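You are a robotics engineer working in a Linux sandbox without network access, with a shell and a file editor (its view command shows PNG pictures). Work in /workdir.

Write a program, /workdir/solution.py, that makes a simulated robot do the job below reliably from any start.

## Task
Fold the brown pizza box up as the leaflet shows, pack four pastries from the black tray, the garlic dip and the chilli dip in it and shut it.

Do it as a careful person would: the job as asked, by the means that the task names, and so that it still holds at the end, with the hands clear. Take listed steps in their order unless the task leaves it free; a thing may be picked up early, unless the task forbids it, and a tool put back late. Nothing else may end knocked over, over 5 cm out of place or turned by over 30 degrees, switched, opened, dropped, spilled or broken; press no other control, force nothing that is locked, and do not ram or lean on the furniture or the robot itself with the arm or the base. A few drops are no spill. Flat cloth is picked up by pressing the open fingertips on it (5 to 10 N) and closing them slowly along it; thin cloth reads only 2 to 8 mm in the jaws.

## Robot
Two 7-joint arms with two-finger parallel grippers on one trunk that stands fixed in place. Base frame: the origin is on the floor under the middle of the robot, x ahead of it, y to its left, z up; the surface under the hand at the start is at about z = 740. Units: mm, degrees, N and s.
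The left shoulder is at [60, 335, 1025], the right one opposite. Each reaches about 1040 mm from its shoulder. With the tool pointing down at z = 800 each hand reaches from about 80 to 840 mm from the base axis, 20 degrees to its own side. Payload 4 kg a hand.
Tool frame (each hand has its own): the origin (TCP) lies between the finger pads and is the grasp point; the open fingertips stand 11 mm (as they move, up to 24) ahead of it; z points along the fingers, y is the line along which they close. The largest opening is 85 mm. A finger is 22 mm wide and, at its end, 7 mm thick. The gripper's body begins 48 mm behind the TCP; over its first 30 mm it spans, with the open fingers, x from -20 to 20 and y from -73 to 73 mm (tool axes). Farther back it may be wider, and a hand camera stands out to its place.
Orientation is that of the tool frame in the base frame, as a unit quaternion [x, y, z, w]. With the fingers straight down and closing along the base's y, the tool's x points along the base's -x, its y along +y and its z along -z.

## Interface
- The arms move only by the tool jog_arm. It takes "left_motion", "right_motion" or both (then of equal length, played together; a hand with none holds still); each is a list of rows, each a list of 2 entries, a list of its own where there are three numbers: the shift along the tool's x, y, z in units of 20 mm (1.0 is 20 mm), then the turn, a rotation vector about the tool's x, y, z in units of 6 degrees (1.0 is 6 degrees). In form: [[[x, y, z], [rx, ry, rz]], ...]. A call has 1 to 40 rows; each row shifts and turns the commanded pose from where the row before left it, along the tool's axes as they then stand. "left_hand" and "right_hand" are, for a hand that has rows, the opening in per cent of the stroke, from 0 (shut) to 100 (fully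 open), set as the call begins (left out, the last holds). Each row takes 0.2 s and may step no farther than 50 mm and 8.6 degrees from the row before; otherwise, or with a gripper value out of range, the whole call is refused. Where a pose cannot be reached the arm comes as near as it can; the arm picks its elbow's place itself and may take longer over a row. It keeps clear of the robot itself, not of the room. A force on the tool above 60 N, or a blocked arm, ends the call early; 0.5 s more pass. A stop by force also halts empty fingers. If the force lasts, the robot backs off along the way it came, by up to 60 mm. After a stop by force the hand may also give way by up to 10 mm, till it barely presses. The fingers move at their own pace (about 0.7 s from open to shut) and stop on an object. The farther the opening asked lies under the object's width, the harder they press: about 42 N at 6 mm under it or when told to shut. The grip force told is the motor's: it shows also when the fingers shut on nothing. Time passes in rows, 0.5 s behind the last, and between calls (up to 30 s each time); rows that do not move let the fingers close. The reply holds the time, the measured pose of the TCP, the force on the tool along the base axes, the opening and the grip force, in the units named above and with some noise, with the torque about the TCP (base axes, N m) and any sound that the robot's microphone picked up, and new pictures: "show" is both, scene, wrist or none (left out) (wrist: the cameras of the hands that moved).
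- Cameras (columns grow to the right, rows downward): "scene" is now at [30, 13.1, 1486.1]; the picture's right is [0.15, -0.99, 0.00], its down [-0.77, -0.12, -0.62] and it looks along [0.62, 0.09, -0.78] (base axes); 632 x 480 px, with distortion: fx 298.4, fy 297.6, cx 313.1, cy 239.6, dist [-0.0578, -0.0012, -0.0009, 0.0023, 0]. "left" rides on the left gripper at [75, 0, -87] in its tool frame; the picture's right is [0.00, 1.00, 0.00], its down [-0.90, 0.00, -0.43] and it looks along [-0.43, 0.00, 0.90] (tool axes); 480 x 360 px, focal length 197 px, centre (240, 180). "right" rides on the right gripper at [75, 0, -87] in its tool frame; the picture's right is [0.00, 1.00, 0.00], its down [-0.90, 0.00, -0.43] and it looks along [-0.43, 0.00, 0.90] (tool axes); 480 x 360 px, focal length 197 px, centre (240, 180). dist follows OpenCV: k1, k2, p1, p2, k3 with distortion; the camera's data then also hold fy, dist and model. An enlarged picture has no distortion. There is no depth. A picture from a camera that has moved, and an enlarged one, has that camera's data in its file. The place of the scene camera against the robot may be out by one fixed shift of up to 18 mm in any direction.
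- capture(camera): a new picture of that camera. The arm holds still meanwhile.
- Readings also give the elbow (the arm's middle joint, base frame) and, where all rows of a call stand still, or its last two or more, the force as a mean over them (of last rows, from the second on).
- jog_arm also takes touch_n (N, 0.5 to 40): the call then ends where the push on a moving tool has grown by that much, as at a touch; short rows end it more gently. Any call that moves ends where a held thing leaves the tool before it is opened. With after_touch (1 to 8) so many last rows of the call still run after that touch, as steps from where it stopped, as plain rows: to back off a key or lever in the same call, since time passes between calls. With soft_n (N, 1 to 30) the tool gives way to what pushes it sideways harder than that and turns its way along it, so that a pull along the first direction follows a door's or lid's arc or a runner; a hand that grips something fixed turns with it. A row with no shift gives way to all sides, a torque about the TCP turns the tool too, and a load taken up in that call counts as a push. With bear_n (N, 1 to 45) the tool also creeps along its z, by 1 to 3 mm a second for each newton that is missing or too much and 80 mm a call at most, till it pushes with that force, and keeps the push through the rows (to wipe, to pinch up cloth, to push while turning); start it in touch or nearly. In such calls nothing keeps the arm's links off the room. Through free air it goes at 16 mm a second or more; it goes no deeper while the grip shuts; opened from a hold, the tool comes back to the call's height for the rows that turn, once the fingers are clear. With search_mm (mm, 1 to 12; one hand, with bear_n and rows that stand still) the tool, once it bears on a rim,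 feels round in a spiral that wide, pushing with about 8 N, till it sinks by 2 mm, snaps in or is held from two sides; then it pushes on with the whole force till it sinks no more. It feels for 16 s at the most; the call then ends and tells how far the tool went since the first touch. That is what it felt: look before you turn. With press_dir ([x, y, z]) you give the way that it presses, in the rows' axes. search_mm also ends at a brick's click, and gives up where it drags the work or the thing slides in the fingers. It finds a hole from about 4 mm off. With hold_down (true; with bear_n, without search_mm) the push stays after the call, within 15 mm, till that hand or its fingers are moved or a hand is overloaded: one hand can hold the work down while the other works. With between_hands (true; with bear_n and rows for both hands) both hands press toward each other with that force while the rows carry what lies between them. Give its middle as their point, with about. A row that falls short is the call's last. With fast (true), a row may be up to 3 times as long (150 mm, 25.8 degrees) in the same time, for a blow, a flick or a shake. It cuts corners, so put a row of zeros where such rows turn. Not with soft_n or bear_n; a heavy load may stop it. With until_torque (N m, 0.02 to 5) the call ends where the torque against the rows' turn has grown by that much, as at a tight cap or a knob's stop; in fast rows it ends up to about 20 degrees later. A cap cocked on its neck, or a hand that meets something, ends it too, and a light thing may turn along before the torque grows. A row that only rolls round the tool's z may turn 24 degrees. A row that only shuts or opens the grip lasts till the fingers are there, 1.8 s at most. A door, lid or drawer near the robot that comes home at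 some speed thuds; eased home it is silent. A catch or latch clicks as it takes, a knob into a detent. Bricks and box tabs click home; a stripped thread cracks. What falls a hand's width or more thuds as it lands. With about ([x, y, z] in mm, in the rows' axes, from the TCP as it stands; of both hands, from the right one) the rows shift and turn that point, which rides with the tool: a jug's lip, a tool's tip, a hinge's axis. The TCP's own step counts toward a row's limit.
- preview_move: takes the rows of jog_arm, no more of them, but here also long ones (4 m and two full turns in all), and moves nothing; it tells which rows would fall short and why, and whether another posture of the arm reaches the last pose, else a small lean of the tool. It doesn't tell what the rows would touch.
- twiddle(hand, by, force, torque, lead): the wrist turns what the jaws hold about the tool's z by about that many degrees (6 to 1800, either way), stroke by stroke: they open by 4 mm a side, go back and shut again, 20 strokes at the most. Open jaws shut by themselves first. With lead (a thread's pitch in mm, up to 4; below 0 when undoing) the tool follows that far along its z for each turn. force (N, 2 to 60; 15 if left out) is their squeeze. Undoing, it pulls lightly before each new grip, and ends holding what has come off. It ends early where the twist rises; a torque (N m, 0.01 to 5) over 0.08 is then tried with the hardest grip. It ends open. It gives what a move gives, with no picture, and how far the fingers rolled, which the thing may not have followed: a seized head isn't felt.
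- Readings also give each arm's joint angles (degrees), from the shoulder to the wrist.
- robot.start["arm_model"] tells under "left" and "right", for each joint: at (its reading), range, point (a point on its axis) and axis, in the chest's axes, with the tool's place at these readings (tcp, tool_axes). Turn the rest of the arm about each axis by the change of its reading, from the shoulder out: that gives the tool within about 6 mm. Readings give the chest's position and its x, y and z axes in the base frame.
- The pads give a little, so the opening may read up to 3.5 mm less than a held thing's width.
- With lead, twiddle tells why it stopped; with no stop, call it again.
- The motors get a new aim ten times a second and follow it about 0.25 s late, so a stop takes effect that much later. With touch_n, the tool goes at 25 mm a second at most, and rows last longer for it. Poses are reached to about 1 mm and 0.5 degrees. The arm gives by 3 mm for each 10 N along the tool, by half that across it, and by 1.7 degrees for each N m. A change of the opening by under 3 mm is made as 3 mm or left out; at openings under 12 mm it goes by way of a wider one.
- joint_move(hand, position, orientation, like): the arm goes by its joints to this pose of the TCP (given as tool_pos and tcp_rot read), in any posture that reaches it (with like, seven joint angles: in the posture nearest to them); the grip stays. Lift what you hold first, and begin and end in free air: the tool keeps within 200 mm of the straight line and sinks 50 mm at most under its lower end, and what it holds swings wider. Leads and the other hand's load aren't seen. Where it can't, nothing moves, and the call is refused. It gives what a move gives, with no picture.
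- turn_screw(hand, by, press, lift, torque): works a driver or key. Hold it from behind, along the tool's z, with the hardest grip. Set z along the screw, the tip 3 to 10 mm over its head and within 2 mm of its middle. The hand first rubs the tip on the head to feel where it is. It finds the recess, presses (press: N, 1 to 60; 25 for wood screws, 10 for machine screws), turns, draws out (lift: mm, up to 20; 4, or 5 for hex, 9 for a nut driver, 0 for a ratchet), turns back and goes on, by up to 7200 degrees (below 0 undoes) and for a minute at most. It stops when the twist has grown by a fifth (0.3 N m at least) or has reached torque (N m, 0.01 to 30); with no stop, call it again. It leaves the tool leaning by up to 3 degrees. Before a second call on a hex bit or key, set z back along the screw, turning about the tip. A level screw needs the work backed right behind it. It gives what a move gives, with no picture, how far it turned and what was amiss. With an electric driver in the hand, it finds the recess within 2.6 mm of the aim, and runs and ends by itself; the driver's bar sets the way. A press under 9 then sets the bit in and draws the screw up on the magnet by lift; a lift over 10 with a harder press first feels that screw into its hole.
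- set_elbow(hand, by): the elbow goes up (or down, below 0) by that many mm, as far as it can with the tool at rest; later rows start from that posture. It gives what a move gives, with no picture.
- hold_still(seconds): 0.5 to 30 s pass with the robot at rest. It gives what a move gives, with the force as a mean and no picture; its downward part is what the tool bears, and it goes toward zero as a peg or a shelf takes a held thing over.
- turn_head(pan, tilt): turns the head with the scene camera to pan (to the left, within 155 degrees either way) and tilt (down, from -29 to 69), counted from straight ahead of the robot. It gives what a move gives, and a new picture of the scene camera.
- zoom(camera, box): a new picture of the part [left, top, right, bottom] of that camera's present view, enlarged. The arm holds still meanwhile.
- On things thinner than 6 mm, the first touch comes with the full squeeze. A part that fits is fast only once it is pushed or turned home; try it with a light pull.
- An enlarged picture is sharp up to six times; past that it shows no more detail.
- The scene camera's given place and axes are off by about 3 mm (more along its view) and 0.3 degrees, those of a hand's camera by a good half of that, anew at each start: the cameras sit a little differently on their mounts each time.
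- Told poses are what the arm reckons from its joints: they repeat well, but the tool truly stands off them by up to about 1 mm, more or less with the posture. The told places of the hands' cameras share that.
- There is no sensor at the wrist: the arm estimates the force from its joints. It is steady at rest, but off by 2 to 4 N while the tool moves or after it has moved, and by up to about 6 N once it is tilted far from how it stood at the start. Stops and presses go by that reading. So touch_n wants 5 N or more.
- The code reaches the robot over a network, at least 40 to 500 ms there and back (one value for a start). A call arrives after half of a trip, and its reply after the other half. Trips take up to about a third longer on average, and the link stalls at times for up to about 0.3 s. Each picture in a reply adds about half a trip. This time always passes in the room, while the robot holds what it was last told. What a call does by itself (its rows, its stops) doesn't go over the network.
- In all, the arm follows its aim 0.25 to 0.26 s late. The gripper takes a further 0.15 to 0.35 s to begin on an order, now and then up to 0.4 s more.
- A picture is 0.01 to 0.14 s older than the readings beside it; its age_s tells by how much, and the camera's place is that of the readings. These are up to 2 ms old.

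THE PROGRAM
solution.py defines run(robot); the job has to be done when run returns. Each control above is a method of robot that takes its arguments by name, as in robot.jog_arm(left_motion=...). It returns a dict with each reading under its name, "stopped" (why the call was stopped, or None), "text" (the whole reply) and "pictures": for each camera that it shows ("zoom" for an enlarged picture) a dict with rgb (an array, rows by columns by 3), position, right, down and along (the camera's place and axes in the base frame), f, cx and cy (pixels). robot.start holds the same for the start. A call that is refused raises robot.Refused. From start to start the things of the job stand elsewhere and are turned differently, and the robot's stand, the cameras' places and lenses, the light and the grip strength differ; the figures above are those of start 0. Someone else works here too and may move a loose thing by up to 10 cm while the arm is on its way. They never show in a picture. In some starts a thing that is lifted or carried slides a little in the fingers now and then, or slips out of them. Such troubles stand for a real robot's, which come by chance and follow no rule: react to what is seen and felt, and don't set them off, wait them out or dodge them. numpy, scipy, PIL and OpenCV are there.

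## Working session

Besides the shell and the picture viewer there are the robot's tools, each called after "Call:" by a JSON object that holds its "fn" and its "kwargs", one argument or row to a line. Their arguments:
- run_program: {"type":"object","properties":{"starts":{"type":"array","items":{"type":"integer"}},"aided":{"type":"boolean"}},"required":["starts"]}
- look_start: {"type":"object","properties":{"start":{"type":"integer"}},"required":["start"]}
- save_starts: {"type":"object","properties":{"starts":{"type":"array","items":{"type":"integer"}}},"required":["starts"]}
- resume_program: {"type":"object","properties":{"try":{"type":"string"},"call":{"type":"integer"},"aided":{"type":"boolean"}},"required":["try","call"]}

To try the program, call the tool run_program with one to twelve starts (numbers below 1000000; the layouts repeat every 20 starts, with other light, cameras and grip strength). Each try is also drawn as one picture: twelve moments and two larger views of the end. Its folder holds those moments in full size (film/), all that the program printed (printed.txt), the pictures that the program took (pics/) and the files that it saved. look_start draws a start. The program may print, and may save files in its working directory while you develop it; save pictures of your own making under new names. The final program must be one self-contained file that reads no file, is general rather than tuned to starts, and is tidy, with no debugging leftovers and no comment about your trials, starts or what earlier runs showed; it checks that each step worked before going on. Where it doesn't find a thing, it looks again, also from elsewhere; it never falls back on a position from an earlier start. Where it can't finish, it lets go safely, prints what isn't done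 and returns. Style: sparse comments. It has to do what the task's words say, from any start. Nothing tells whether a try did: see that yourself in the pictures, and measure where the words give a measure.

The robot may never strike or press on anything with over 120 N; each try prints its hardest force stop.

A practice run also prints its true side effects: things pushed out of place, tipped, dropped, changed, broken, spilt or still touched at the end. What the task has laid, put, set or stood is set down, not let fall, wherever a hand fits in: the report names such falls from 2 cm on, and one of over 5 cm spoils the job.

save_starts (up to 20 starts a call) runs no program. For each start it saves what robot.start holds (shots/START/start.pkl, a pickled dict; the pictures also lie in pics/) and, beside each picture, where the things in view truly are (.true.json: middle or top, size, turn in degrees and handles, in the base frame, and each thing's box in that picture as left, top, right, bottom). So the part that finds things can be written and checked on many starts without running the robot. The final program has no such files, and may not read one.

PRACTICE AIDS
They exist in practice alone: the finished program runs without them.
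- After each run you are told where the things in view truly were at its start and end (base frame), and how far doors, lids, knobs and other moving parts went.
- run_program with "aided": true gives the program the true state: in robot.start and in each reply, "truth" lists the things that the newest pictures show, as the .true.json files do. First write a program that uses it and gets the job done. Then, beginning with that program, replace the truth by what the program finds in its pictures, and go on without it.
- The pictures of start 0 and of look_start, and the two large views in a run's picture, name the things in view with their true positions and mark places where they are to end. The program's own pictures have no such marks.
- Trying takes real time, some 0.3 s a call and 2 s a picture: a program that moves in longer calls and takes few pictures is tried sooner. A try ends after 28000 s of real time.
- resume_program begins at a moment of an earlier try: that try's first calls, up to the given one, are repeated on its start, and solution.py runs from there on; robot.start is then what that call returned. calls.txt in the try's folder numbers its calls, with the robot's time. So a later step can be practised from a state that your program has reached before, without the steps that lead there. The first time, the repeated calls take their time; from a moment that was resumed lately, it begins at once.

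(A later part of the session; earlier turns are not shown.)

```bash
cd /workdir; ls; wc -l dev/*.py; cat mk.sh
```

```text
__pycache__
callat.py
dev
mk.sh
mont.py
pics
runs
shots
show_true.py
solution.py
start0
   41 dev/aid.py
   32 dev/arm.py
  122 dev/core.py
   24 dev/e1.py
   17 dev/kin.py
   76 dev/lib0.py
    7 dev/m.py
   20 dev/rect.py
  167 dev/stages.py
  506 total
#!/bin/bash
cd /workdir; cat "$@" > solution.py; python3 -m py_compile solution.py && echo ok
```

```bash
cd /workdir; cat dev/core.py; cat dev/aid.py
```

```text
import numpy as np, json, cv2
from scipy.spatial.transform import Rotation as Rot
np.set_printoptions(precision=1, suppress=True, linewidth=200)
X, Y, Z = np.eye(3)
TABLE = 740.
HANDS = ('left', 'right')
SIGN = {'left': 1, 'right': -1}
def V(*a): return np.array(a, float)
def unit(v): return np.asarray(v, float) / np.linalg.norm(v)
def sin(a): return np.sin(np.radians(a))
def cos(a): return np.cos(np.radians(a))
def wrap(a): return (a + 180) % 360 - 180
def rot(axis, deg): return Rot.from_rotvec(unit(axis) * np.radians(deg)).as_matrix()
def orient(az, lx=0., ly=0.):
    lean = np.hypot(lx, ly)
    R = rot(Z, az) @ np.diag([1., -1., -1.])
    return rot(V(-ly, lx, 0), lean) @ R if lean > 1e-6 else R
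def ahead(width): return np.sqrt(57.15 ** 2 - (width / 2 - 5) ** 2) - 32.6
def pose(point, az, lx=0., ly=0., at=(0, 0, 24.2)):
    return np.r_[V(*point) - orient(az, lx, ly) @ V(*at), az, lx, ly]
def shift(P, d): return P + np.r_[d, 0, 0, 0]
def stretch(h, P): return np.linalg.norm(P[:3] - 309.5 * orient(*P[3:])[:, 2] - V(60, 335 * SIGN[h], 1025))
def within(h, make):
    return next((k for k in range(0, 40, 2) if stretch(h, make(k)) < 705), 40)
class Trouble(Exception): pass

class Chain:
    def __init__(s, m, chest):
        s.axis = np.array(m['axis']); s.axis /= np.linalg.norm(s.axis, axis=1)[:, None]
        s.point = np.array(m['point']) + chest; s.at = np.array(m['at']); s.range = np.array(m['range'])
        s.tcp = np.array(m['tcp']) + chest; s.tool = Rot.from_matrix(np.array(m['tool_axes']).T).as_matrix()
    def fk(s, q):
        Q = Rot.from_rotvec(s.axis * np.radians(np.asarray(q) - s.at)[:, None]).as_matrix()
        R, t, pts, ax = np.eye(3), np.zeros(3), [], []
        for a, p, Qi in zip(s.axis, s.point, Q):
            pts.append(R @ p + t); ax.append(R @ a)
            t = t + R @ (p - Qi @ p); R = R @ Qi
        p = R @ s.tcp + t; pts, ax = np.array(pts), np.array(ax)
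        return p, R @ s.tool, pts, np.vstack([np.cross(ax, p - pts).T, ax.T])
    def ik(s, P, q):
        q = np.array(q, float); w = V(1, 1, 1, 300, 300, 300); R = orient(*P[3:])
        for i in range(80):
            p1, R1, _, J = s.fk(q); J = J * w[:, None]
            e = np.r_[P[:3] - p1, Rot.from_matrix(R @ R1.T).as_rotvec()] * w
            dq = np.degrees(J.T @ np.linalg.solve(J @ J.T + 25 * np.eye(6), e))
            q = np.clip(q + dq * min(1, 15 / (abs(dq).max() + 1e-9)), s.range[:, 0], s.range[:, 1])
            if abs(dq).max() < .05: break
        return q

class Bot:
    def __init__(s, robot):
        s.r = robot; s.last = dict(robot.start)
        if 'left_tool_pos' not in s.last: s.last.update(robot.hold_still(seconds=0.5))
        s.chain = {h: Chain(MODEL[h], V(0, 0, 1024.9)) for h in HANDS}
        s.cmd = {}
        for h in HANDS: s.sync(h)
    def measured(s, h):
        R = Rot.from_quat(s.last[h + '_tcp_rot']).as_matrix(); up = -R[:, 2]
        lean = np.degrees(np.arccos(np.clip(up[2], -1, 1))); l = up[:2] / (np.hypot(*up[:2]) + 1e-12) * lean
        x = orient(0, *l).T @ R[:, 0]; az = -np.degrees(np.arctan2(x[1], x[0]))
        mid = s.cmd[h][3] if h in s.cmd else -35 * SIGN[h]
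        return np.r_[s.last[h + '_tool_pos'], mid + wrap(az - mid), l]
    def sync(s, h): s.cmd[h] = s.measured(h)
    def force(s, h): return V(*s.last[h + '_force'])
    def width(s, h): return s.last[h + '_grip_width']
    def joints(s, h): return s.last[h + '_joint angles']
    def lag(s, h): return (s.measured(h) - s.cmd[h])[:3]
    def give(s, h, P, f):
        _, R, _, J = s.chain[h].fk(s.chain[h].ik(P, s.joints(h)))
        C = J[:3] @ np.diag(V(.82, 1.13, 1.25, .6, 2.1, 2.6, 0) * 1e-6) @ J[:3].T + R @ np.diag([.1, .1, .29]) @ R.T
        return C @ V(*f)
    def press(s, h, P, f): return shift(P, s.give(h, P, f))
    def swing(s, h, P):
        sg = SIGN[h]; R = orient(*P[3:]); w = P[:3] - 310 * R[:, 2]
        d = np.degrees(np.arctan2(w[1] - 335 * sg, w[0] - 60))
        like = s.chain[h].ik(P, V(-d * sg, 30, 0, 85, 0, 65, np.clip((d - P[3]) * sg, -170, 170)))
        s.last.update(s.r.joint_move(hand=h, position=P[:3].tolist(), orientation=Rot.from_matrix(R).as_quat().tolist(), like=like.tolist()))
        s.cmd[h] = P.copy()
    def go(s, ways, step=40, turn=7, grip={}, holding=False, **kw):
        n = max(len(w) for w in ways.values())
        ways = {h: [s.cmd[h]] + list(w) + [w[-1]] * (n - len(w)) for h, w in ways.items()}
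        path = {h: [] for h in ways}
        for i in range(n):
            k = max(max(np.linalg.norm((w[i + 1] - w[i])[:3]) / step, (abs(w[i + 1][3] - w[i][3]) + np.linalg.norm((w[i + 1] - w[i])[4:])) / turn) for w in ways.values())
            k = max(1, int(np.ceil(k - 1e-6)))
            for h, w in ways.items(): path[h] += [w[i] + (w[i + 1] - w[i]) * (j + 1) / k for j in range(k)]
        wd = {k: grip[k] if grip.get(k) is not None else s.width(k) for k in HANDS}
        gap = min(clearance(s, *[path[k][i] if k in path else s.cmd[k] for k in HANDS], wd['left'], wd['right']) for i in range(len(path[h])))
        if gap < 8: print(f'   !! hands clear by {gap:.0f}')
        for i in range(0, len(path[h]), 40):
            args = dict(kw)
            for h in path:
                rows = []
                for P in path[h][i:i + 40]:
                    R = orient(*s.cmd[h][3:])
                    rows.append([(R.T @ (P - s.cmd[h])[:3] / 20).tolist(), (Rot.from_matrix(R.T @ orient(*P[3:])).as_rotvec(degrees=True) / 6).tolist()])
                    s.cmd[h] = P
                args[h + '_motion'] = rows
                if grip.get(h) is not None: args[h + '_hand'] = float(np.clip(grip[h] / .85, 0, 100))
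            r = s.r.jog_arm(**args); s.last.update(r)
            if s.extra(): print('   >>', s.extra())
            if r['stopped'] or 'out of reach' in r['text']:
                for h in path: s.sync(h)
                if 'left the tool' in (r['stopped'] or '') and not holding: return s.go({h: w[-1:] for h, w in ways.items()}, step, turn, **kw)
                raise Trouble(r['stopped'] or 'out of reach')
    def move(s, h, *way, grip=None, **kw): s.go({h: way}, grip={h: grip}, **kw)
    def grip(s, h, width, rows=4): s.move(h, *[s.cmd[h]] * rows, grip=width)
    def wait(s, t): s.last.update(s.r.hold_still(seconds=t))
    def rise(s, h, dz, **kw): s.move(h, shift(s.cmd[h], Z * dz), **kw)
    def extra(s):
        keys = ('t:', 'left_', 'right_', 'chest', 'head', 'left joints allow', 'right joints allow')
        return ' | '.join(l for l in s.last['text'].split('\n') if l.strip() and not l.startswith(keys))[:260]
    def st(s, h, tag=''):
        print(f"{tag} t={s.last['t']:.0f} {h[0]} lag={s.lag(h)} F={s.force(h)} w={s.width(h)}")

class Frame:
    def __init__(s, x, y, yaw, m): s.c = V(x, y, TABLE); s.yaw = yaw; s.m = m
    def vec(s, x, y, z=0): return rot(Z, s.yaw) @ V(x, s.m * y, z)
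    def pt(s, x, y, z=0): return s.c + s.vec(x, y, z)
    def pose(s, p, az, lx=0., ly=0., at=(0, 0, 24.2)):
        return pose(s.pt(*p), s.yaw + s.m * az, *s.vec(lx, ly)[:2], at=(at[0], s.m * at[1], at[2]))
    def __repr__(s): return f'Frame({s.c[0]:.1f},{s.c[1]:.1f},{s.yaw:.1f},{s.m})'
MODEL = {'left': {'at': [-12.11, 27.07, -39.75, 87.85, 17.87, 71.52, 149.78], 'range': [[-175.0, 175.0], [-126.0, 126.0], [-175.0, 175.0], [2.0, 145.0], [-175.0, 175.0], [-117.0, 117.0], [-175.0, 175.0]], 'point': [[60.0, 330.0, -128.4], [58.9, 335.3, 0.0], [151.1, 361.6, 187.3], [242.2, 376.1, 376.5], [410.5, 271.0, 312.5], [497.3, 220.2, 279.0], [497.3, 220.0, 111.5]], 'axis': [[0.0, 0.0, -1.0], [-0.2098, 0.9778, 0.0], [0.4449, 0.0955, 0.8905], [0.3955, 0.8711, -0.291], [0.8196, -0.4777, -0.3162], [0.5036, 0.8639, 0.0001], [0.0007, -0.0003, -1.0]], 'slides': [False, False, False, False, False, False, False], 'tcp': [497.4, 220.0, -30.5], 'tool_axes': [[-1.0, 0.0004, -0.0007], [0.0004, 1.0, -0.0003], [0.0007, -0.0003, -1.0]]}, 'right': {'at': [-15.99, 15.99, -48.77, 89.4, 12.09, 80.08, 146.21], 'range': [[-175.0, 175.0], [-126.0, 126.0], [-175.0, 175.0], [2.0, 145.0], [-175.0, 175.0], [-117.0, 117.0], [-175.0, 175.0]], 'point': [[60.0, -330.0, -128.4], [58.5, -335.2, 0.0], [112.5, -357.3, 202.2], [164.9, -367.9, 405.8], [332.3, -248.5, 371.4], [419.0, -190.3, 353.2], [418.9, -190.0, 185.8]], 'axis': [[0.0, 0.0, 1.0], [0.2754, 0.9613, 0.0], [-0.2648, 0.0759, -0.9613], [-0.5135, 0.8327, 0.2071], [-0.819, -0.5476, 0.1715], [-0.5557, 0.8314, 0.0008], [-0.0003, -0.0012, 1.0]], 'slides': [False, False, False, False, False, False, False], 'tcp': [419.0, -189.8, 43.7], 'tool_axes': [[-1.0, 0.0006, -0.0003], [0.0006, 1.0, 0.0012], [0.0003, 0.0012, -1.0]]}}
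SHORT = {'right side':'Rs','left side':'Ls','right front ear':'Rfe','left front ear':'Lfe','right back ear':'Rbe','left back ear':'Lbe','front wall':'fw','wall top':'wt','inner wall':'iw','back wall':'bw','lid':'lid','lid flap':'flap','right lid wing':'Rw','left lid wing':'Lw'}
CAM = []
def zoom_at(robot, c, half=260):
    if not CAM: CAM.append(robot.capture(camera='scene')['pictures']['scene'])
    cam = CAM[0]; d = V(*c) - cam['position']; z = d @ cam['along']
    u = cam['cx'] + cam['f'] * (d @ cam['right']) / z; v = cam['cy'] + cam['f'] * (d @ cam['down']) / z; k = cam['f'] * half / z
    return robot.zoom(camera='scene', box=[int(max(0, u - k)), int(max(0, v - k * .75)), int(min(631, u + k)), int(min(479, v + k * .75))])
def truth(r, tag=''):
    T = {t['name'].replace('brown pizza box', '').strip(): t for t in r.get('truth') or []}
    b = T.get('')
    print('   T', tag, (b['centre'], b['yaw'], b['tilt']) if b else None, ' '.join(f"{v}={T[k]['now']:.0f}" for k, v in SHORT.items() if k in T))
    return T
def true_frame(robot, c, tag='', half=230):
    T = truth(zoom_at(robot, c, half), tag); b = T['']
    m = 1 if abs(b['yaw']) > 90 else -1
    return Frame(b['centre'][0], b['centre'][1], wrap(b['yaw'] + 180 * (m > 0)), m), T
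def run(robot):
    ROBOT.append(robot)
    try: main(robot)
    except (Trouble, robot.Refused) as e:
        import traceback
        print('ABORT', repr(e)[:300], [(f.name, f.line[:70]) for f in traceback.extract_tb(e.__traceback__) if f.name not in ('go', 'move', 'run')][-2:])
        truth(zoom_at(robot, V(500, 0, 760), 330))

def hand_points(P, w):
    R = orient(*P[3:]); a = ahead(w); S = []
    for g in (-1, 1):
        S += [(0, g * (w / 2 + 4), a - d, 10) for d in (8, 22, 36)] + [(0, g * (w / 4 + 18), -28, 16), (0, g * (46 + w / 8), -62, 19), (0, g * 25, -62, 20)]
    S += [(0, 0, -z, 42) for z in (100, 130)] + [(0, 0, -z, 47) for z in (165, 200, 240, 280, 310)] + [(75, 0, -90, 18), (55, -25, -165, 26), (55, 25, -165, 26)]
    S = np.array(S, float)
    return P[:3] + S[:, :3] @ R.T, S[:, 3]
def clearance(b, Pl, Pr, wl, wr):
    (p, r), (q, t) = hand_points(Pl, wl), hand_points(Pr, wr)
    return (np.linalg.norm(p[:, None] - q, axis=2) - r[:, None] - t).min()
ROBOT = []
def LOG(tag, c=(520, -60, 760), half=280):
    r = zoom_at(ROBOT[0], V(*c), half); T = truth(r, tag)
    if '' not in T: return None
    t = T['']; m = 1 if abs(t['yaw']) > 90 else -1
    return Frame(t['centre'][0], t['centre'][1], wrap(t['yaw'] + 180 * (m > 0)), m)
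```

```bash
cd /workdir; cat dev/stages.py; cat dev/m.py; cat mont.py callat.py dev/rect.py show_true.py
```

```text
CARD = 2.6
OPEN = (0, 0, ahead(85))
NAIL = (11, 0, 24.2)
def slide(b, h, B, G, spot=(0, -50)):
    a = B.pose((*spot, CARD), 0, at=OPEN); z = G.pose((*spot, CARD), 0, at=OPEN)
    b.move(h, shift(a, Z * 60), shift(a, Z * 6), grip=85)
    b.move(h, b.press(h, a, -9 * Z), step=3)
    b.move(h, b.press(h, z, -9 * Z + 3 * unit(z[:3] - a[:3])), step=8, turn=2)
    b.move(h, shift(z, Z * 5), step=4); b.rise(h, 60)

def hold(b, h, B, spot, az, lean=(0, 0), force=28, high=90, width=85):
    H = B.pose((*spot, CARD), az, *lean, at=(0, 0, ahead(width)))
    b.move(h, shift(H, Z * high), grip=width); b.move(h, shift(H, Z * 8))
    b.move(h, b.press(h, H, -force * Z), step=4)
    return H
def unhold(b, h, H, high=100):
    b.move(h, shift(H, Z * 4), step=5); b.move(h, shift(H, Z * high))

class Panel:
    def __init__(s, B, hinge, out, size): s.B = B; s.hinge = V(*hinge, CARD / 2); s.out = V(*out, 0); s.size = size
    def along(s, a): return s.out * cos(a) + Z * sin(a)
    def inward(s, a): return s.B.vec(*s.along(a + 90))
    def finger(s, a, az, lean, depth=14):
        R = orient(az, *lean); up = -R[:, 2]
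        slope = np.degrees(np.arctan2(up[2], up @ s.out)); face = max(a, slope)
        def half(n): return 11 * abs(R[:, 0] @ n) + 7 * abs(R[:, 1] @ n)
        n = s.along(face + 90); edge = s.hinge + s.size * s.along(a) - CARD / 2 * s.along(a + 90) - half(n) * n
        depth = min(depth, (edge[2] - half(Z) - 3) / max(sin(face), .01)) if a < 90 else depth
        return s.B.pose(edge - depth * s.along(face), az, *lean)
def push_over(b, h, panel, az, lean, a0, a1, torque, wait, back=60):
    way = [b.press(h, panel.finger(a, az, lean), np.interp(a, (a0, 130, a1), torque) * panel.inward(a)) for a in np.linspace(a0, a1, 16)]
    b.move(h, *way, step=10); b.wait(wait); b.st(h, 'over'); LOG('over')
    b.move(h, *[panel.finger(a, az, lean) for a in np.linspace(a1 - 10, back, 7)], step=14)
    b.rise(h, 80)

def far_side(b, B, edge):
    B = Frame(*B.c[:2], B.yaw, 1 if B.c[1] < 40 else -1)
    F, K = HANDS[::B.m]
    A = B.pose((edge - B.c[0] - 45, 20, CARD), 0, 15, 12, at=NAIL)
    b.move(F, shift(A, Z * 70), grip=0)
    side = Panel(B, (101.5, -30), (1, 0), 51)
    k = within(K, lambda k: shift(side.finger(35, 180, (26, -k)), B.vec(30, 0))); lean = (26, -k); print('lean', lean)
    U = side.finger(35, 180, lean, 22); out = shift(U, B.vec(22, 0))
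    b.swing(K, shift(out, Z * 90))
    b.move(F, shift(A, Z * 6))
    b.move(F, shift(A, -Z * 11), step=2); LOG('tipped')
    b.move(K, out, grip=0); b.move(K, U, step=6)
    b.move(F, shift(A, Z * 8), step=3); b.rise(F, 70)
    LOG('resting')
    H = B.pose((35, 0, CARD), -180, -6, 0, at=OPEN)
    b.move(F, shift(H, Z * 90), shift(H, Z * 34), grip=85)
    b.go({F: [b.press(F, H, -30 * Z)], K: [b.press(K, side.finger(35, 180, lean, 18), 7 * side.inward(50))]}, step=4)
    LOG('broken')
    push_over(b, K, side, 180, lean, 40, 156, (6, 6, 24), 8, 75)
    unhold(b, F, H)

def near_side(b, B, G):
    F, K = HANDS[::B.m]
    def pinch(B, tilt=0, lean=0, dz=0):
        hinge = V(-101.5 + 203 * cos(tilt), 40, 203 * sin(tilt) + dz)
        return B.pose(hinge + 22 * V(sin(lean), 0, cos(lean)), 90, lean, 18)
    b.move(K, G.pose((-60, -200, 160), 180, 0, -10), grip=85)
    P = shift(pinch(B), B.vec(3, 0))
    b.move(F, shift(P, Z * 80), grip=50); b.move(F, P); b.grip(F, 0); b.st(F, 'pinched')
    b.move(F, pinch(B, dz=2), pinch(G, dz=2), pinch(G), step=12, turn=3)
    B = LOG('carried')
    H = hold(b, K, G, (-122, -35), 180, (0, -2), 25)
    arc = [pinch(G, t, -t * .35) for t in np.linspace(0, 46, 9)]
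    b.move(F, *arc[1:], step=14); b.st(F, 'lifted'); b.st(K, 'holding')
    b.wait(8); LOG('lifted')
    unhold(b, K, H, 60); b.move(K, shift(H, G.vec(-10, -40, 110)))
    b.move(F, *arc[-2::-1], step=14)
    b.grip(F, 50); b.rise(F, 80)
    B = LOG('down')
    H = hold(b, F, B, (15, 25), 0, (3, 2))
    side = Panel(B, (-101.5, -45), (-1, 0), 51); lean = (-12, -15)
    P = shift(side.finger(20, 180, lean), B.vec(-12, 0))
    b.move(K, shift(P, Z * 70), P, grip=0)
    push_over(b, K, side, 180, lean, 20, 152, (1, 5, 24), 8, 75)
    unhold(b, F, H)

def ear(b, h, B, sx, sy, az, lean, reach=150):
    R = orient(az, *lean)
    def finger(a):
        d = V(-sx * sin(a), sy * cos(a), 0); t = V(-sx * cos(a), -sy * sin(a), 0)
        half = 11 * abs(R[:, 0] @ t) + 8 * abs(R[:, 1] @ t)
        return B.pose(V(sx * 104, sy * 79, 22) + 35 * d - (half + 1.3) * t, az, *lean)
    P = finger(-58)
    b.move(h, shift(P, Z * 65), P, grip=0)
    b.move(h, *[finger(a) for a in np.linspace(-45, reach, 15)], step=12)
    b.wait(4)
    b.move(h, *[finger(a) for a in np.linspace(reach - 15, 50, 6)], step=14); b.rise(h, 65)
def ears(b, B):
    F, K = HANDS[::B.m]
    b.move(F, B.pose((0, 130, 110), 0, 0, 8))
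    H = hold(b, K, B, (0, -150), 90, (0, -8), 20)
    for sx in (1, -1): ear(b, F, B, sx, 1, 0, (0, 3), 124)
    unhold(b, K, H)
    H = hold(b, F, B, (0, 130), 90, (0, 8), 20)
    for sx in (1, -1): ear(b, K, B, sx, -1, 0, (0, -3))
    unhold(b, F, H)

def front(b, B):
    F, K = HANDS[::B.m]
    chain = Panel(B, (-40, 81.5), (0, 1), 107); lean = (0, 48)
    U = chain.finger(13, -90, lean, 22); out = shift(U, B.vec(0, 25, 4))
    b.move(F, shift(out, Z * 90), grip=0)
    P = B.pose((-102, 10, 24), -90, 0, -12)
    b.move(K, shift(P, Z * 80), grip=55); b.move(K, P); b.grip(K, 0)
    b.move(K, shift(P, B.vec(5, 0, 50)), step=12); LOG('lifted')
    b.move(F, out); b.move(F, U, step=8)
    b.move(K, shift(P, B.vec(2, 0, 12)), step=8); b.grip(K, 45); b.rise(K, 70)
    B = LOG('resting')
    H = hold(b, K, B, (0, -25), -90, (0, -10), 30)
    B = LOG('held'); chain = Panel(B, (-40, 81.5), (0, 1), 107)
    b.move(F, *[b.press(F, chain.finger(a, np.interp(a, (30, 80), (-90, 0)), (0, np.interp(a, (15, 88), (48, 12)))), 3 * chain.inward(a)) for a in np.linspace(15, 88, 10)], step=12)
    LOG('up'); b.st(F)
    w = 38
    def jaws(y, z, lean=0): return B.pose((0, y, z), 0, 0, lean, at=(0, w / 2 + 3.5, ahead(w)))
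    b.move(F, jaws(108, 95, 8)); b.grip(F, w); b.move(F, jaws(88, 95, 8), step=8)
    near = lambda tag: (LOG(tag, B.pt(0, 50, 20), 170), b.st(F))
    for y, z, lean, f in ((70, 93, 6, (-5, -2)), (54, 83, 3, (-4, -4)), (45, 68, 0, (-1, -6)), (43, 54, 0, (0, -8)), (43, 38, 0, (3, -7)), (43, 14, 0, (5, -4))):
        b.move(F, b.press(F, jaws(y, z, lean), B.vec(0, *f)), step=6); near(f'roll {z}')
    unhold(b, K, H)
    b.grip(F, 0, 6); near('squeezed'); print(b.last['text'][-200:])
    b.grip(F, 30); b.rise(F, 80); near('free')

def press_top(b, B):
    F = HANDS[::B.m][0]
    for x in (-50, 50):
        P = B.pose((x, 78, 53), 90, 0, 0)
        b.move(F, shift(P, Z * 25), shift(P, Z * 5), grip=0); b.move(F, b.press(F, P, -22 * Z), step=3); b.st(F, 'top'); LOG('top', B.pt(0, 50, 20), 170)
        b.move(F, shift(P, Z * 25), step=8)
    b.rise(F, 50)

def lid_flaps(b, B, G):
    F, K = HANDS[::B.m]
    def pinch(B, roll=0, pitch=0, dz=0):
        axis = V(102.8 * np.sign(roll), 0, 0); p = axis + rot(Y, roll) @ (V(0, 78, 16) - axis)
        p = V(0, 83, dz) + rot(X, -pitch) @ (p - V(0, 83, 0))
        return B.pose(p, 0, roll * .6, pitch)
    P = pinch(B)
    b.move(F, shift(P, Z * 70), grip=40); b.move(F, P); b.grip(F, 0); b.st(F, 'pinched')
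    b.move(F, pinch(B, dz=1), pinch(G, dz=1), pinch(G), step=12, turn=3)
    B = LOG('carried')
    for sx in (1, -1):
        H = hold(b, K, G, (sx * 119, -232), 0 if sx > 0 else 180, (0, -4), 22, width=45)
        arc = [pinch(G, sx * t) for t in np.linspace(0, 48, 7)]
        b.move(F, *arc[1:], step=12); b.wait(5); LOG('rolled')
        unhold(b, K, H, 50); b.move(K, shift(H, G.vec(sx * 20, -30, 130)))
        b.move(F, *arc[-2::-1], step=12)
    B = LOG('wings')
    flap = Panel(B, (0, -286), (0, -1), 42); lean = (0, -42)
    U = flap.finger(32, 90, lean, 20); out = shift(U, B.vec(0, -22, 3))
    b.move(K, shift(out, Z * 130), grip=0)
    b.move(F, pinch(G, pitch=7), step=5, turn=2); LOG('tilted')
    b.move(K, out); b.move(K, U, step=8)
    b.move(F, pinch(G, pitch=3), step=5, turn=2); b.grip(F, 40); b.rise(F, 90)
    H = hold(b, F, B, (0, -190), 90, (0, 10), 34, high=100)
    B = LOG('held')
    push_over(b, K, Panel(B, (0, -286), (0, -1), 42), 90, lean, 35, 168, (7, 9, 10), 8, 70)
    for sx in (1, -1):
        wing = Panel(B, (sx * 97, -238), (sx, 0), 42); lean = (sx * 12, -20); az = 90 + sx * 90
        P = shift(wing.finger(20, az, lean), B.vec(sx * 12, 0))
        b.move(K, shift(P, Z * 80), P)
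        push_over(b, K, wing, az, lean, 20, 156, (1, 8, 9), 8, 60)
    unhold(b, F, H)
def main(robot):
    b = Bot(robot); F, K = HANDS
    B = LOG('start')
    b.move(K, B.pose((0, -230, 150), 0, 0, 0))
    press_top(b, B); B = LOG('pressed'); print('T', b.last['t'])
    lid_flaps(b, B, Frame(540, B.c[1] + 70, 0, 1))
    LOG('done'); print('T', b.last['t'])
import sys,glob
from PIL import Image, ImageDraw
# mont.py run cols scale names...
run=sorted(glob.glob(f'/workdir/runs/{sys.argv[1]}*'))[-1]; cols=int(sys.argv[2]); w=int(sys.argv[3])
fs=[]
for n in sys.argv[4:]:
    if n.startswith('last'):
        fs+=[f for f in sorted(glob.glob(f'{run}/pics/*.png'))][-int(n[4:]):]
    else: fs+=sorted(glob.glob(f'{run}/{n}*.png' if '/' in n else f'{run}/pics/{n}*.png'))
h=w*3//4; rows=(len(fs)+cols-1)//cols
W=Image.new('RGB',(w*cols,h*rows))
for j,f in enumerate(fs):
    im=Image.open(f).convert('RGB').resize((w,h),Image.LANCZOS); ImageDraw.Draw(im).text((3,3),f.split('/')[-1],fill=(0,255,255))
    W.paste(im,(w*(j%cols),h*(j//cols)))
W.save('/tmp/a.png'); print(len(fs))
import sys,glob
run=sorted(glob.glob(f'/workdir/runs/{sys.argv[1]}*'))[-1]
L=[l.split() for l in open(run+'/calls.txt')]
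for t in map(float,sys.argv[2:]): print(t,[l[0] for l in L if float(l[1])<=t+.05][-1])
import numpy as np, cv2, pickle
def project(c,P):
    d=np.asarray(P,float)-np.asarray(c['position']); z=d@np.asarray(c['along']); x=d@np.asarray(c['right'])/z; y=d@np.asarray(c['down'])/z
    if 'dist' in c:
        k1,k2,p1,p2,k3=c['dist']; r=x*x+y*y; g=1+k1*r+k2*r*r+k3*r**3
        x,y=x*g+2*p1*x*y+p2*(r+2*x*x), y*g+p1*(r+2*y*y)+2*p2*x*y
    return np.stack([c['cx']+c['f']*x, c['cy']+c.get('fy',c['f'])*y],-1)
def top(c,x0,x1,y0,y1,res,z=741):
    X,Y=np.meshgrid(np.arange(x1,x0,-res),np.arange(y1,y0,-res),indexing='ij')
    uv=project(c,np.stack([X,Y,np.full(X.shape,z)],-1)).astype(np.float32)
    return cv2.remap(c['rgb'],uv[...,0],uv[...,1],cv2.INTER_LINEAR)
if __name__=='__main__':
    ims=[]
    for s in range(20):
        c=pickle.load(open(f'/workdir/shots/{s}/start.pkl','rb'))['pictures']['scene']
        im=top(c,100,900,-700,700,3.6)
        for x in range(200,900,100): cv2.line(im,(0,int((900-x)/3.6)),(12,int((900-x)/3.6)),(0,0,255),1)
        cv2.line(im,(0,int((900-300)/3.6)),(400,int((900-300)/3.6)),(0,0,255),1);cv2.line(im,(0,int((900-700)/3.6)),(400,int((900-700)/3.6)),(0,0,255),1)
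        cv2.putText(im,str(s),(15,20),0,.7,(255,0,0),2); ims.append(im)
    cv2.imwrite('/tmp/a.png',np.vstack([np.hstack(ims[i:i+4]) for i in range(0,20,4)])[...,::-1])
import json,sys,glob
s=sys.argv[1]
seen={}
for f in sorted(glob.glob(f'shots/{s}/pics/*.true.json')):
    for t in json.load(open(f))['things']:
        t.pop('box',None)
        seen[json.dumps(t)]=1
for k in sorted(seen): print(k)
```

```bash
cd /workdir; python3 show_true.py 11; ls runs; cat runs/024_start11/printed.txt | tail -60; ls runs/024_start11 runs/024_start11/film; python3 callat.py 024 475; tail -3 runs/024_start11/calls.txt
```

```text
{"name": "black tray", "centre": [629.0, 288.0, 745.0], "size": [130.0, 300.0, 11.0], "yaw": -78.0, "tilt": 0, "foot_top_z": [740.0, 751.0]}
{"name": "brown pizza box front wall", "centre": [571.0, 74.0, 741.0], "moves": "turns", "axis": [1.0, 0.01, 0.0], "pivot": [572.0, 49.0, 741.0], "now": -0.0, "shut_open": [90.0, 0.0]}
{"name": "brown pizza box inner wall", "centre": [571.0, 132.0, 741.0], "handles": [[571.0, 149.0, 741.0]], "moves": "turns", "axis": [1.0, 0.01, 0.0], "pivot": [571.0, 106.0, 741.0], "now": -0.0, "shut_open": [90.0, 0.0]}
{"name": "brown pizza box inside", "top": [572.0, -35.0, 743.0], "size": [176.0, 126.0], "yaw": -180.0}
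{"name": "brown pizza box left front ear", "centre": [698.0, 75.0, 741.0], "handles": [[688.0, 98.0, 741.0]], "moves": "turns", "axis": [1.0, 0.01, 0.0], "pivot": [699.0, 46.0, 741.0], "now": -0.0, "shut_open": [90.0, 0.0]}
{"name": "brown pizza box right back ear", "centre": [446.0, -141.0, 741.0], "handles": [[450.0, -163.0, 741.0]], "moves": "turns", "axis": [-1.0, -0.01, 0.0], "pivot": [445.0, -112.0, 741.0], "now": 0.0, "shut_open": [90.0, 0.0]}
{"name": "brown pizza box right front ear", "centre": [444.0, 74.0, 741.0], "handles": [[448.0, 96.0, 741.0]], "moves": "turns", "axis": [1.0, 0.01, 0.0], "pivot": [444.0, 44.0, 741.0], "now": -0.0, "shut_open": [90.0, 0.0]}
{"name": "brown pizza box right lid wing", "centre": [457.0, -246.0, 741.0], "handles": [[442.0, -258.0, 741.0]], "moves": "turns", "axis": [-0.01, 1.0, 0.0], "pivot": [477.0, -243.0, 741.0], "now": 0.0, "shut_open": [90.0, 0.0]}
{"name": "brown pizza box wall top", "centre": [571.0, 103.0, 741.0], "moves": "turns", "axis": [1.0, 0.01, 0.0], "pivot": [571.0, 100.0, 741.0], "now": -0.0, "shut_open": [90.0, 0.0]}
{"name": "brown pizza box", "centre": [572.0, -33.0, 741.0], "size": [203.0, 163.0, 3.0], "yaw": -180.0, "tilt": 0, "foot_top_z": [740.0, 743.0]}
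{"name": "chilli dip", "centre": [584.0, -491.0, 756.0], "size": [44.0, 44.0, 25.0], "yaw": 68.0, "tilt": 0, "foot_top_z": [744.0, 769.0]}
{"name": "garlic dip", "centre": [500.0, -458.0, 756.0], "size": [44.0, 44.0, 25.0], "yaw": 68.0, "tilt": 0, "foot_top_z": [744.0, 769.0]}
{"name": "pastry", "centre": [529.0, 268.0, 755.0], "size": [66.0, 36.0, 23.0], "yaw": -83.0, "tilt": 0, "foot_top_z": [744.0, 767.0]}
{"name": "pastry", "centre": [595.0, 281.0, 755.0], "size": [66.0, 36.0, 23.0], "yaw": -80.0, "tilt": 0, "foot_top_z": [744.0, 767.0]}
{"name": "pastry", "centre": [662.0, 295.0, 755.0], "size": [66.0, 36.0, 23.0], "yaw": -77.0, "tilt": 0, "foot_top_z": [744.0, 767.0]}
{"name": "pastry", "centre": [729.0, 308.0, 755.0], "size": [66.0, 36.0, 23.0], "yaw": -74.0, "tilt": 0, "foot_top_z": [744.0, 767.0]}
002_start1
003_start1
004_start1
005_start1
006_start1
007_start1
008_start1
009_start11
010_start11
011_start11
012_start11
013_start11
014_start11
015_start11
016_start11
017_start11
018_start11
019_start11
020_start11
021_start11
022_start11
023_start11
024_start11
   T start ([563.0, -46.0, 742.0], -179.0, 0) Rs=90 Ls=90 Rbe=87 Lbe=85 fw=90 wt=78 iw=101 bw=-0
   >> heard: click, click
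top t=320 l lag=[ 2.8 -3.3 14.3] F=[-2.7 -1.3 22.4] w=0.0
   T top ([563.0, -46.0, 742.0], -179.0, 0) Rs=90 Ls=90 Rfe=90 Rbe=87 fw=90 wt=88 iw=91 lid=0
top t=326 l lag=[ 3.3 -3.  17. ] F=[-2.7 -0.3 22.1] w=0.0
   T top ([563.0, -45.0, 742.0], -179.0, 0) Rs=90 Ls=90 Rfe=90 Lbe=85 fw=90 wt=88 iw=91 lid=0
   T pressed ([563.0, -45.0, 742.0], -179.0, 0) Ls=90 Lbe=85 fw=89 wt=88 iw=91 lid=0 flap=0 Lw=0
T 328.8
pinched t=335 l lag=[-0.3 -0.8  1.4] F=[-1.1  0.5  1.1] w=9.6
   T carried ([541.0, 23.0, 742.0], -180.0, 0) Rs=90 Ls=90 Rbe=87 Lbe=85 fw=90 wt=88 iw=92 flap=0
   T rolled ([570.0, 26.0, 809.0], 179.0, 30) Rs=90 Ls=90 fw=89 wt=86 iw=93 lid=9 flap=0 Lw=29
   >> stopped in row 5 (right hand): the held thing left the tool; the commanded pose is now the measured one
   T rolled ([508.0, 29.0, 809.0], -179.0, 29) Rs=90 Ls=90 fw=89 wt=85 iw=94 lid=11 flap=0 Rw=28
   >> stopped in row 3 (right hand): the held thing left the tool; the commanded pose is now the measured one
   T wings ([541.0, 29.0, 742.0], -179.0, 0) Rs=90 Ls=90 Rbe=87 Lbe=85 fw=90 wt=87 iw=94 Rw=13
   T tilted ([542.0, 30.0, 750.0], -179.0, 6) Rs=90 Ls=90 Rbe=87 Lbe=85 fw=90 wt=87 iw=94 flap=0
   T held ([542.0, 33.0, 742.0], -180.0, 0) Rbe=87 Lbe=85 bw=-0 lid=0 flap=25 Rw=13 Lw=14
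over t=422 r lag=[-0.2 -1.9  2.7] F=[-3.4 -4.7  9.6] w=0.0
   T over ([542.0, 33.0, 742.0], -180.0, 0) Ls=90 Rbe=87 Lbe=85 bw=-0 lid=0 flap=172 Rw=13 Lw=14
over t=443 r lag=[ 6.8 -1.3  4.8] F=[8.4 0.8 8.7] w=0.0
   T over ([542.0, 33.0, 742.0], -180.0, 0) Ls=90 Rbe=87 Lbe=85 bw=-0 lid=0 flap=103 Rw=13 Lw=152
   !! hands clear by -1
over t=468 r lag=[-1.3 -0.4 -1.7] F=[-5.  -1.9  2.5] w=0.0
   T over ([546.0, 35.0, 742.0], -179.0, 0) Rs=90 Rbe=87 Lbe=85 bw=-0 lid=0 flap=103 Rw=155 Lw=90
   T done ([544.0, 34.0, 742.0], -179.0, 0) Ls=90 Rbe=87 Lbe=85 bw=-0 lid=0 flap=103 Rw=92 Lw=90
T 475.0
runs/024_start11:
calls.txt
film
film.png
pics
printed.txt
solution.py

runs/024_start11/film:
00_293s.png
01_309s.png
02_310s.png
03_328s.png
04_348s.png
05_368s.png
06_368s.png
07_389s.png
08_414s.png
09_443s.png
10_468s.png
11_475s.png
475.0 226
225 473.9 s jog_arm
226 475.0 s jog_arm
227 475.1 s zoom
```

View /workdir/start0/pics/000_scene.png

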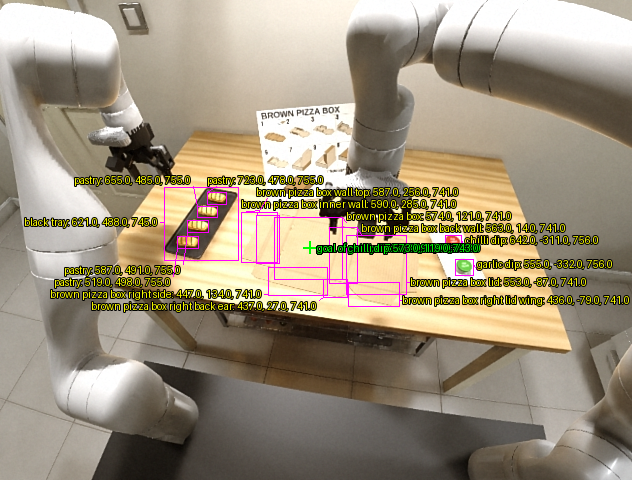

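View /workdir/runs/024_start11/film.png

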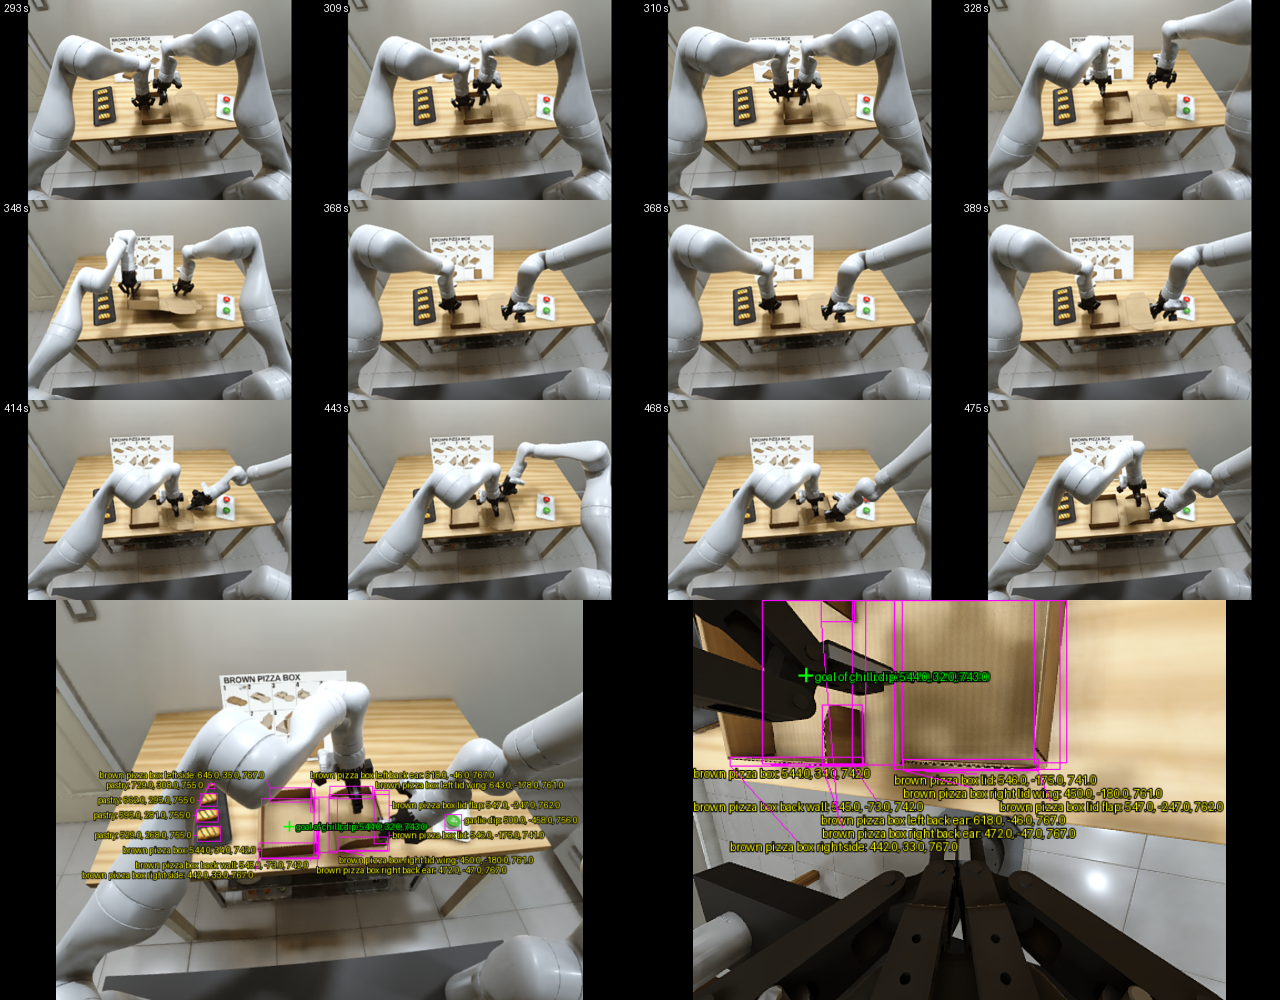

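```bash
cd /workdir; ls pics | head -50; ls runs/024_start11/pics | tail -5; cat runs/024_start11/pics/$(ls runs/024_start11/pics | grep true | tail -1)
```

```text
261_zoom.png
268_zoom.json
268_zoom.png
273_zoom.json
273_zoom.pngcat: runs/024_start11/pics/: Is a directory
```

```bash
cd /workdir; ls runs/002_start1/pics | head -30; ls runs/003_start1/pics | head; grep -n "zoom" runs/002_start1/solution.py | head
```

```text
000_left.json
000_left.png
000_right.json
000_right.png
000_scene.json
000_scene.png
003_scene.json
003_scene.png
004_zoom.json
004_zoom.png
005_zoom.json
005_zoom.png
006_zoom.json
006_zoom.png
007_zoom.json
007_zoom.png
008_zoom.json
008_zoom.png
009_zoom.json
009_zoom.png
010_zoom.json
010_zoom.png
011_zoom.json
011_zoom.png
000_left.json
000_left.png
000_right.json
000_right.png
000_scene.json
000_scene.png
017_left.json
017_left.png
024_right.json
024_right.png
9:    robot.zoom(camera='scene',box=[240,25,430,180])
10:    robot.zoom(camera='scene',box=[245,50,345,125])
11:    robot.zoom(camera='scene',box=[325,50,425,125])
12:    robot.zoom(camera='scene',box=[245,90,345,165])
13:    robot.zoom(camera='scene',box=[325,90,425,165])
14:    robot.zoom(camera='scene',box=[235,150,485,310])
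15:    robot.zoom(camera='scene',box=[235,165,375,295])
16:    robot.zoom(camera='scene',box=[345,165,485,295])
```

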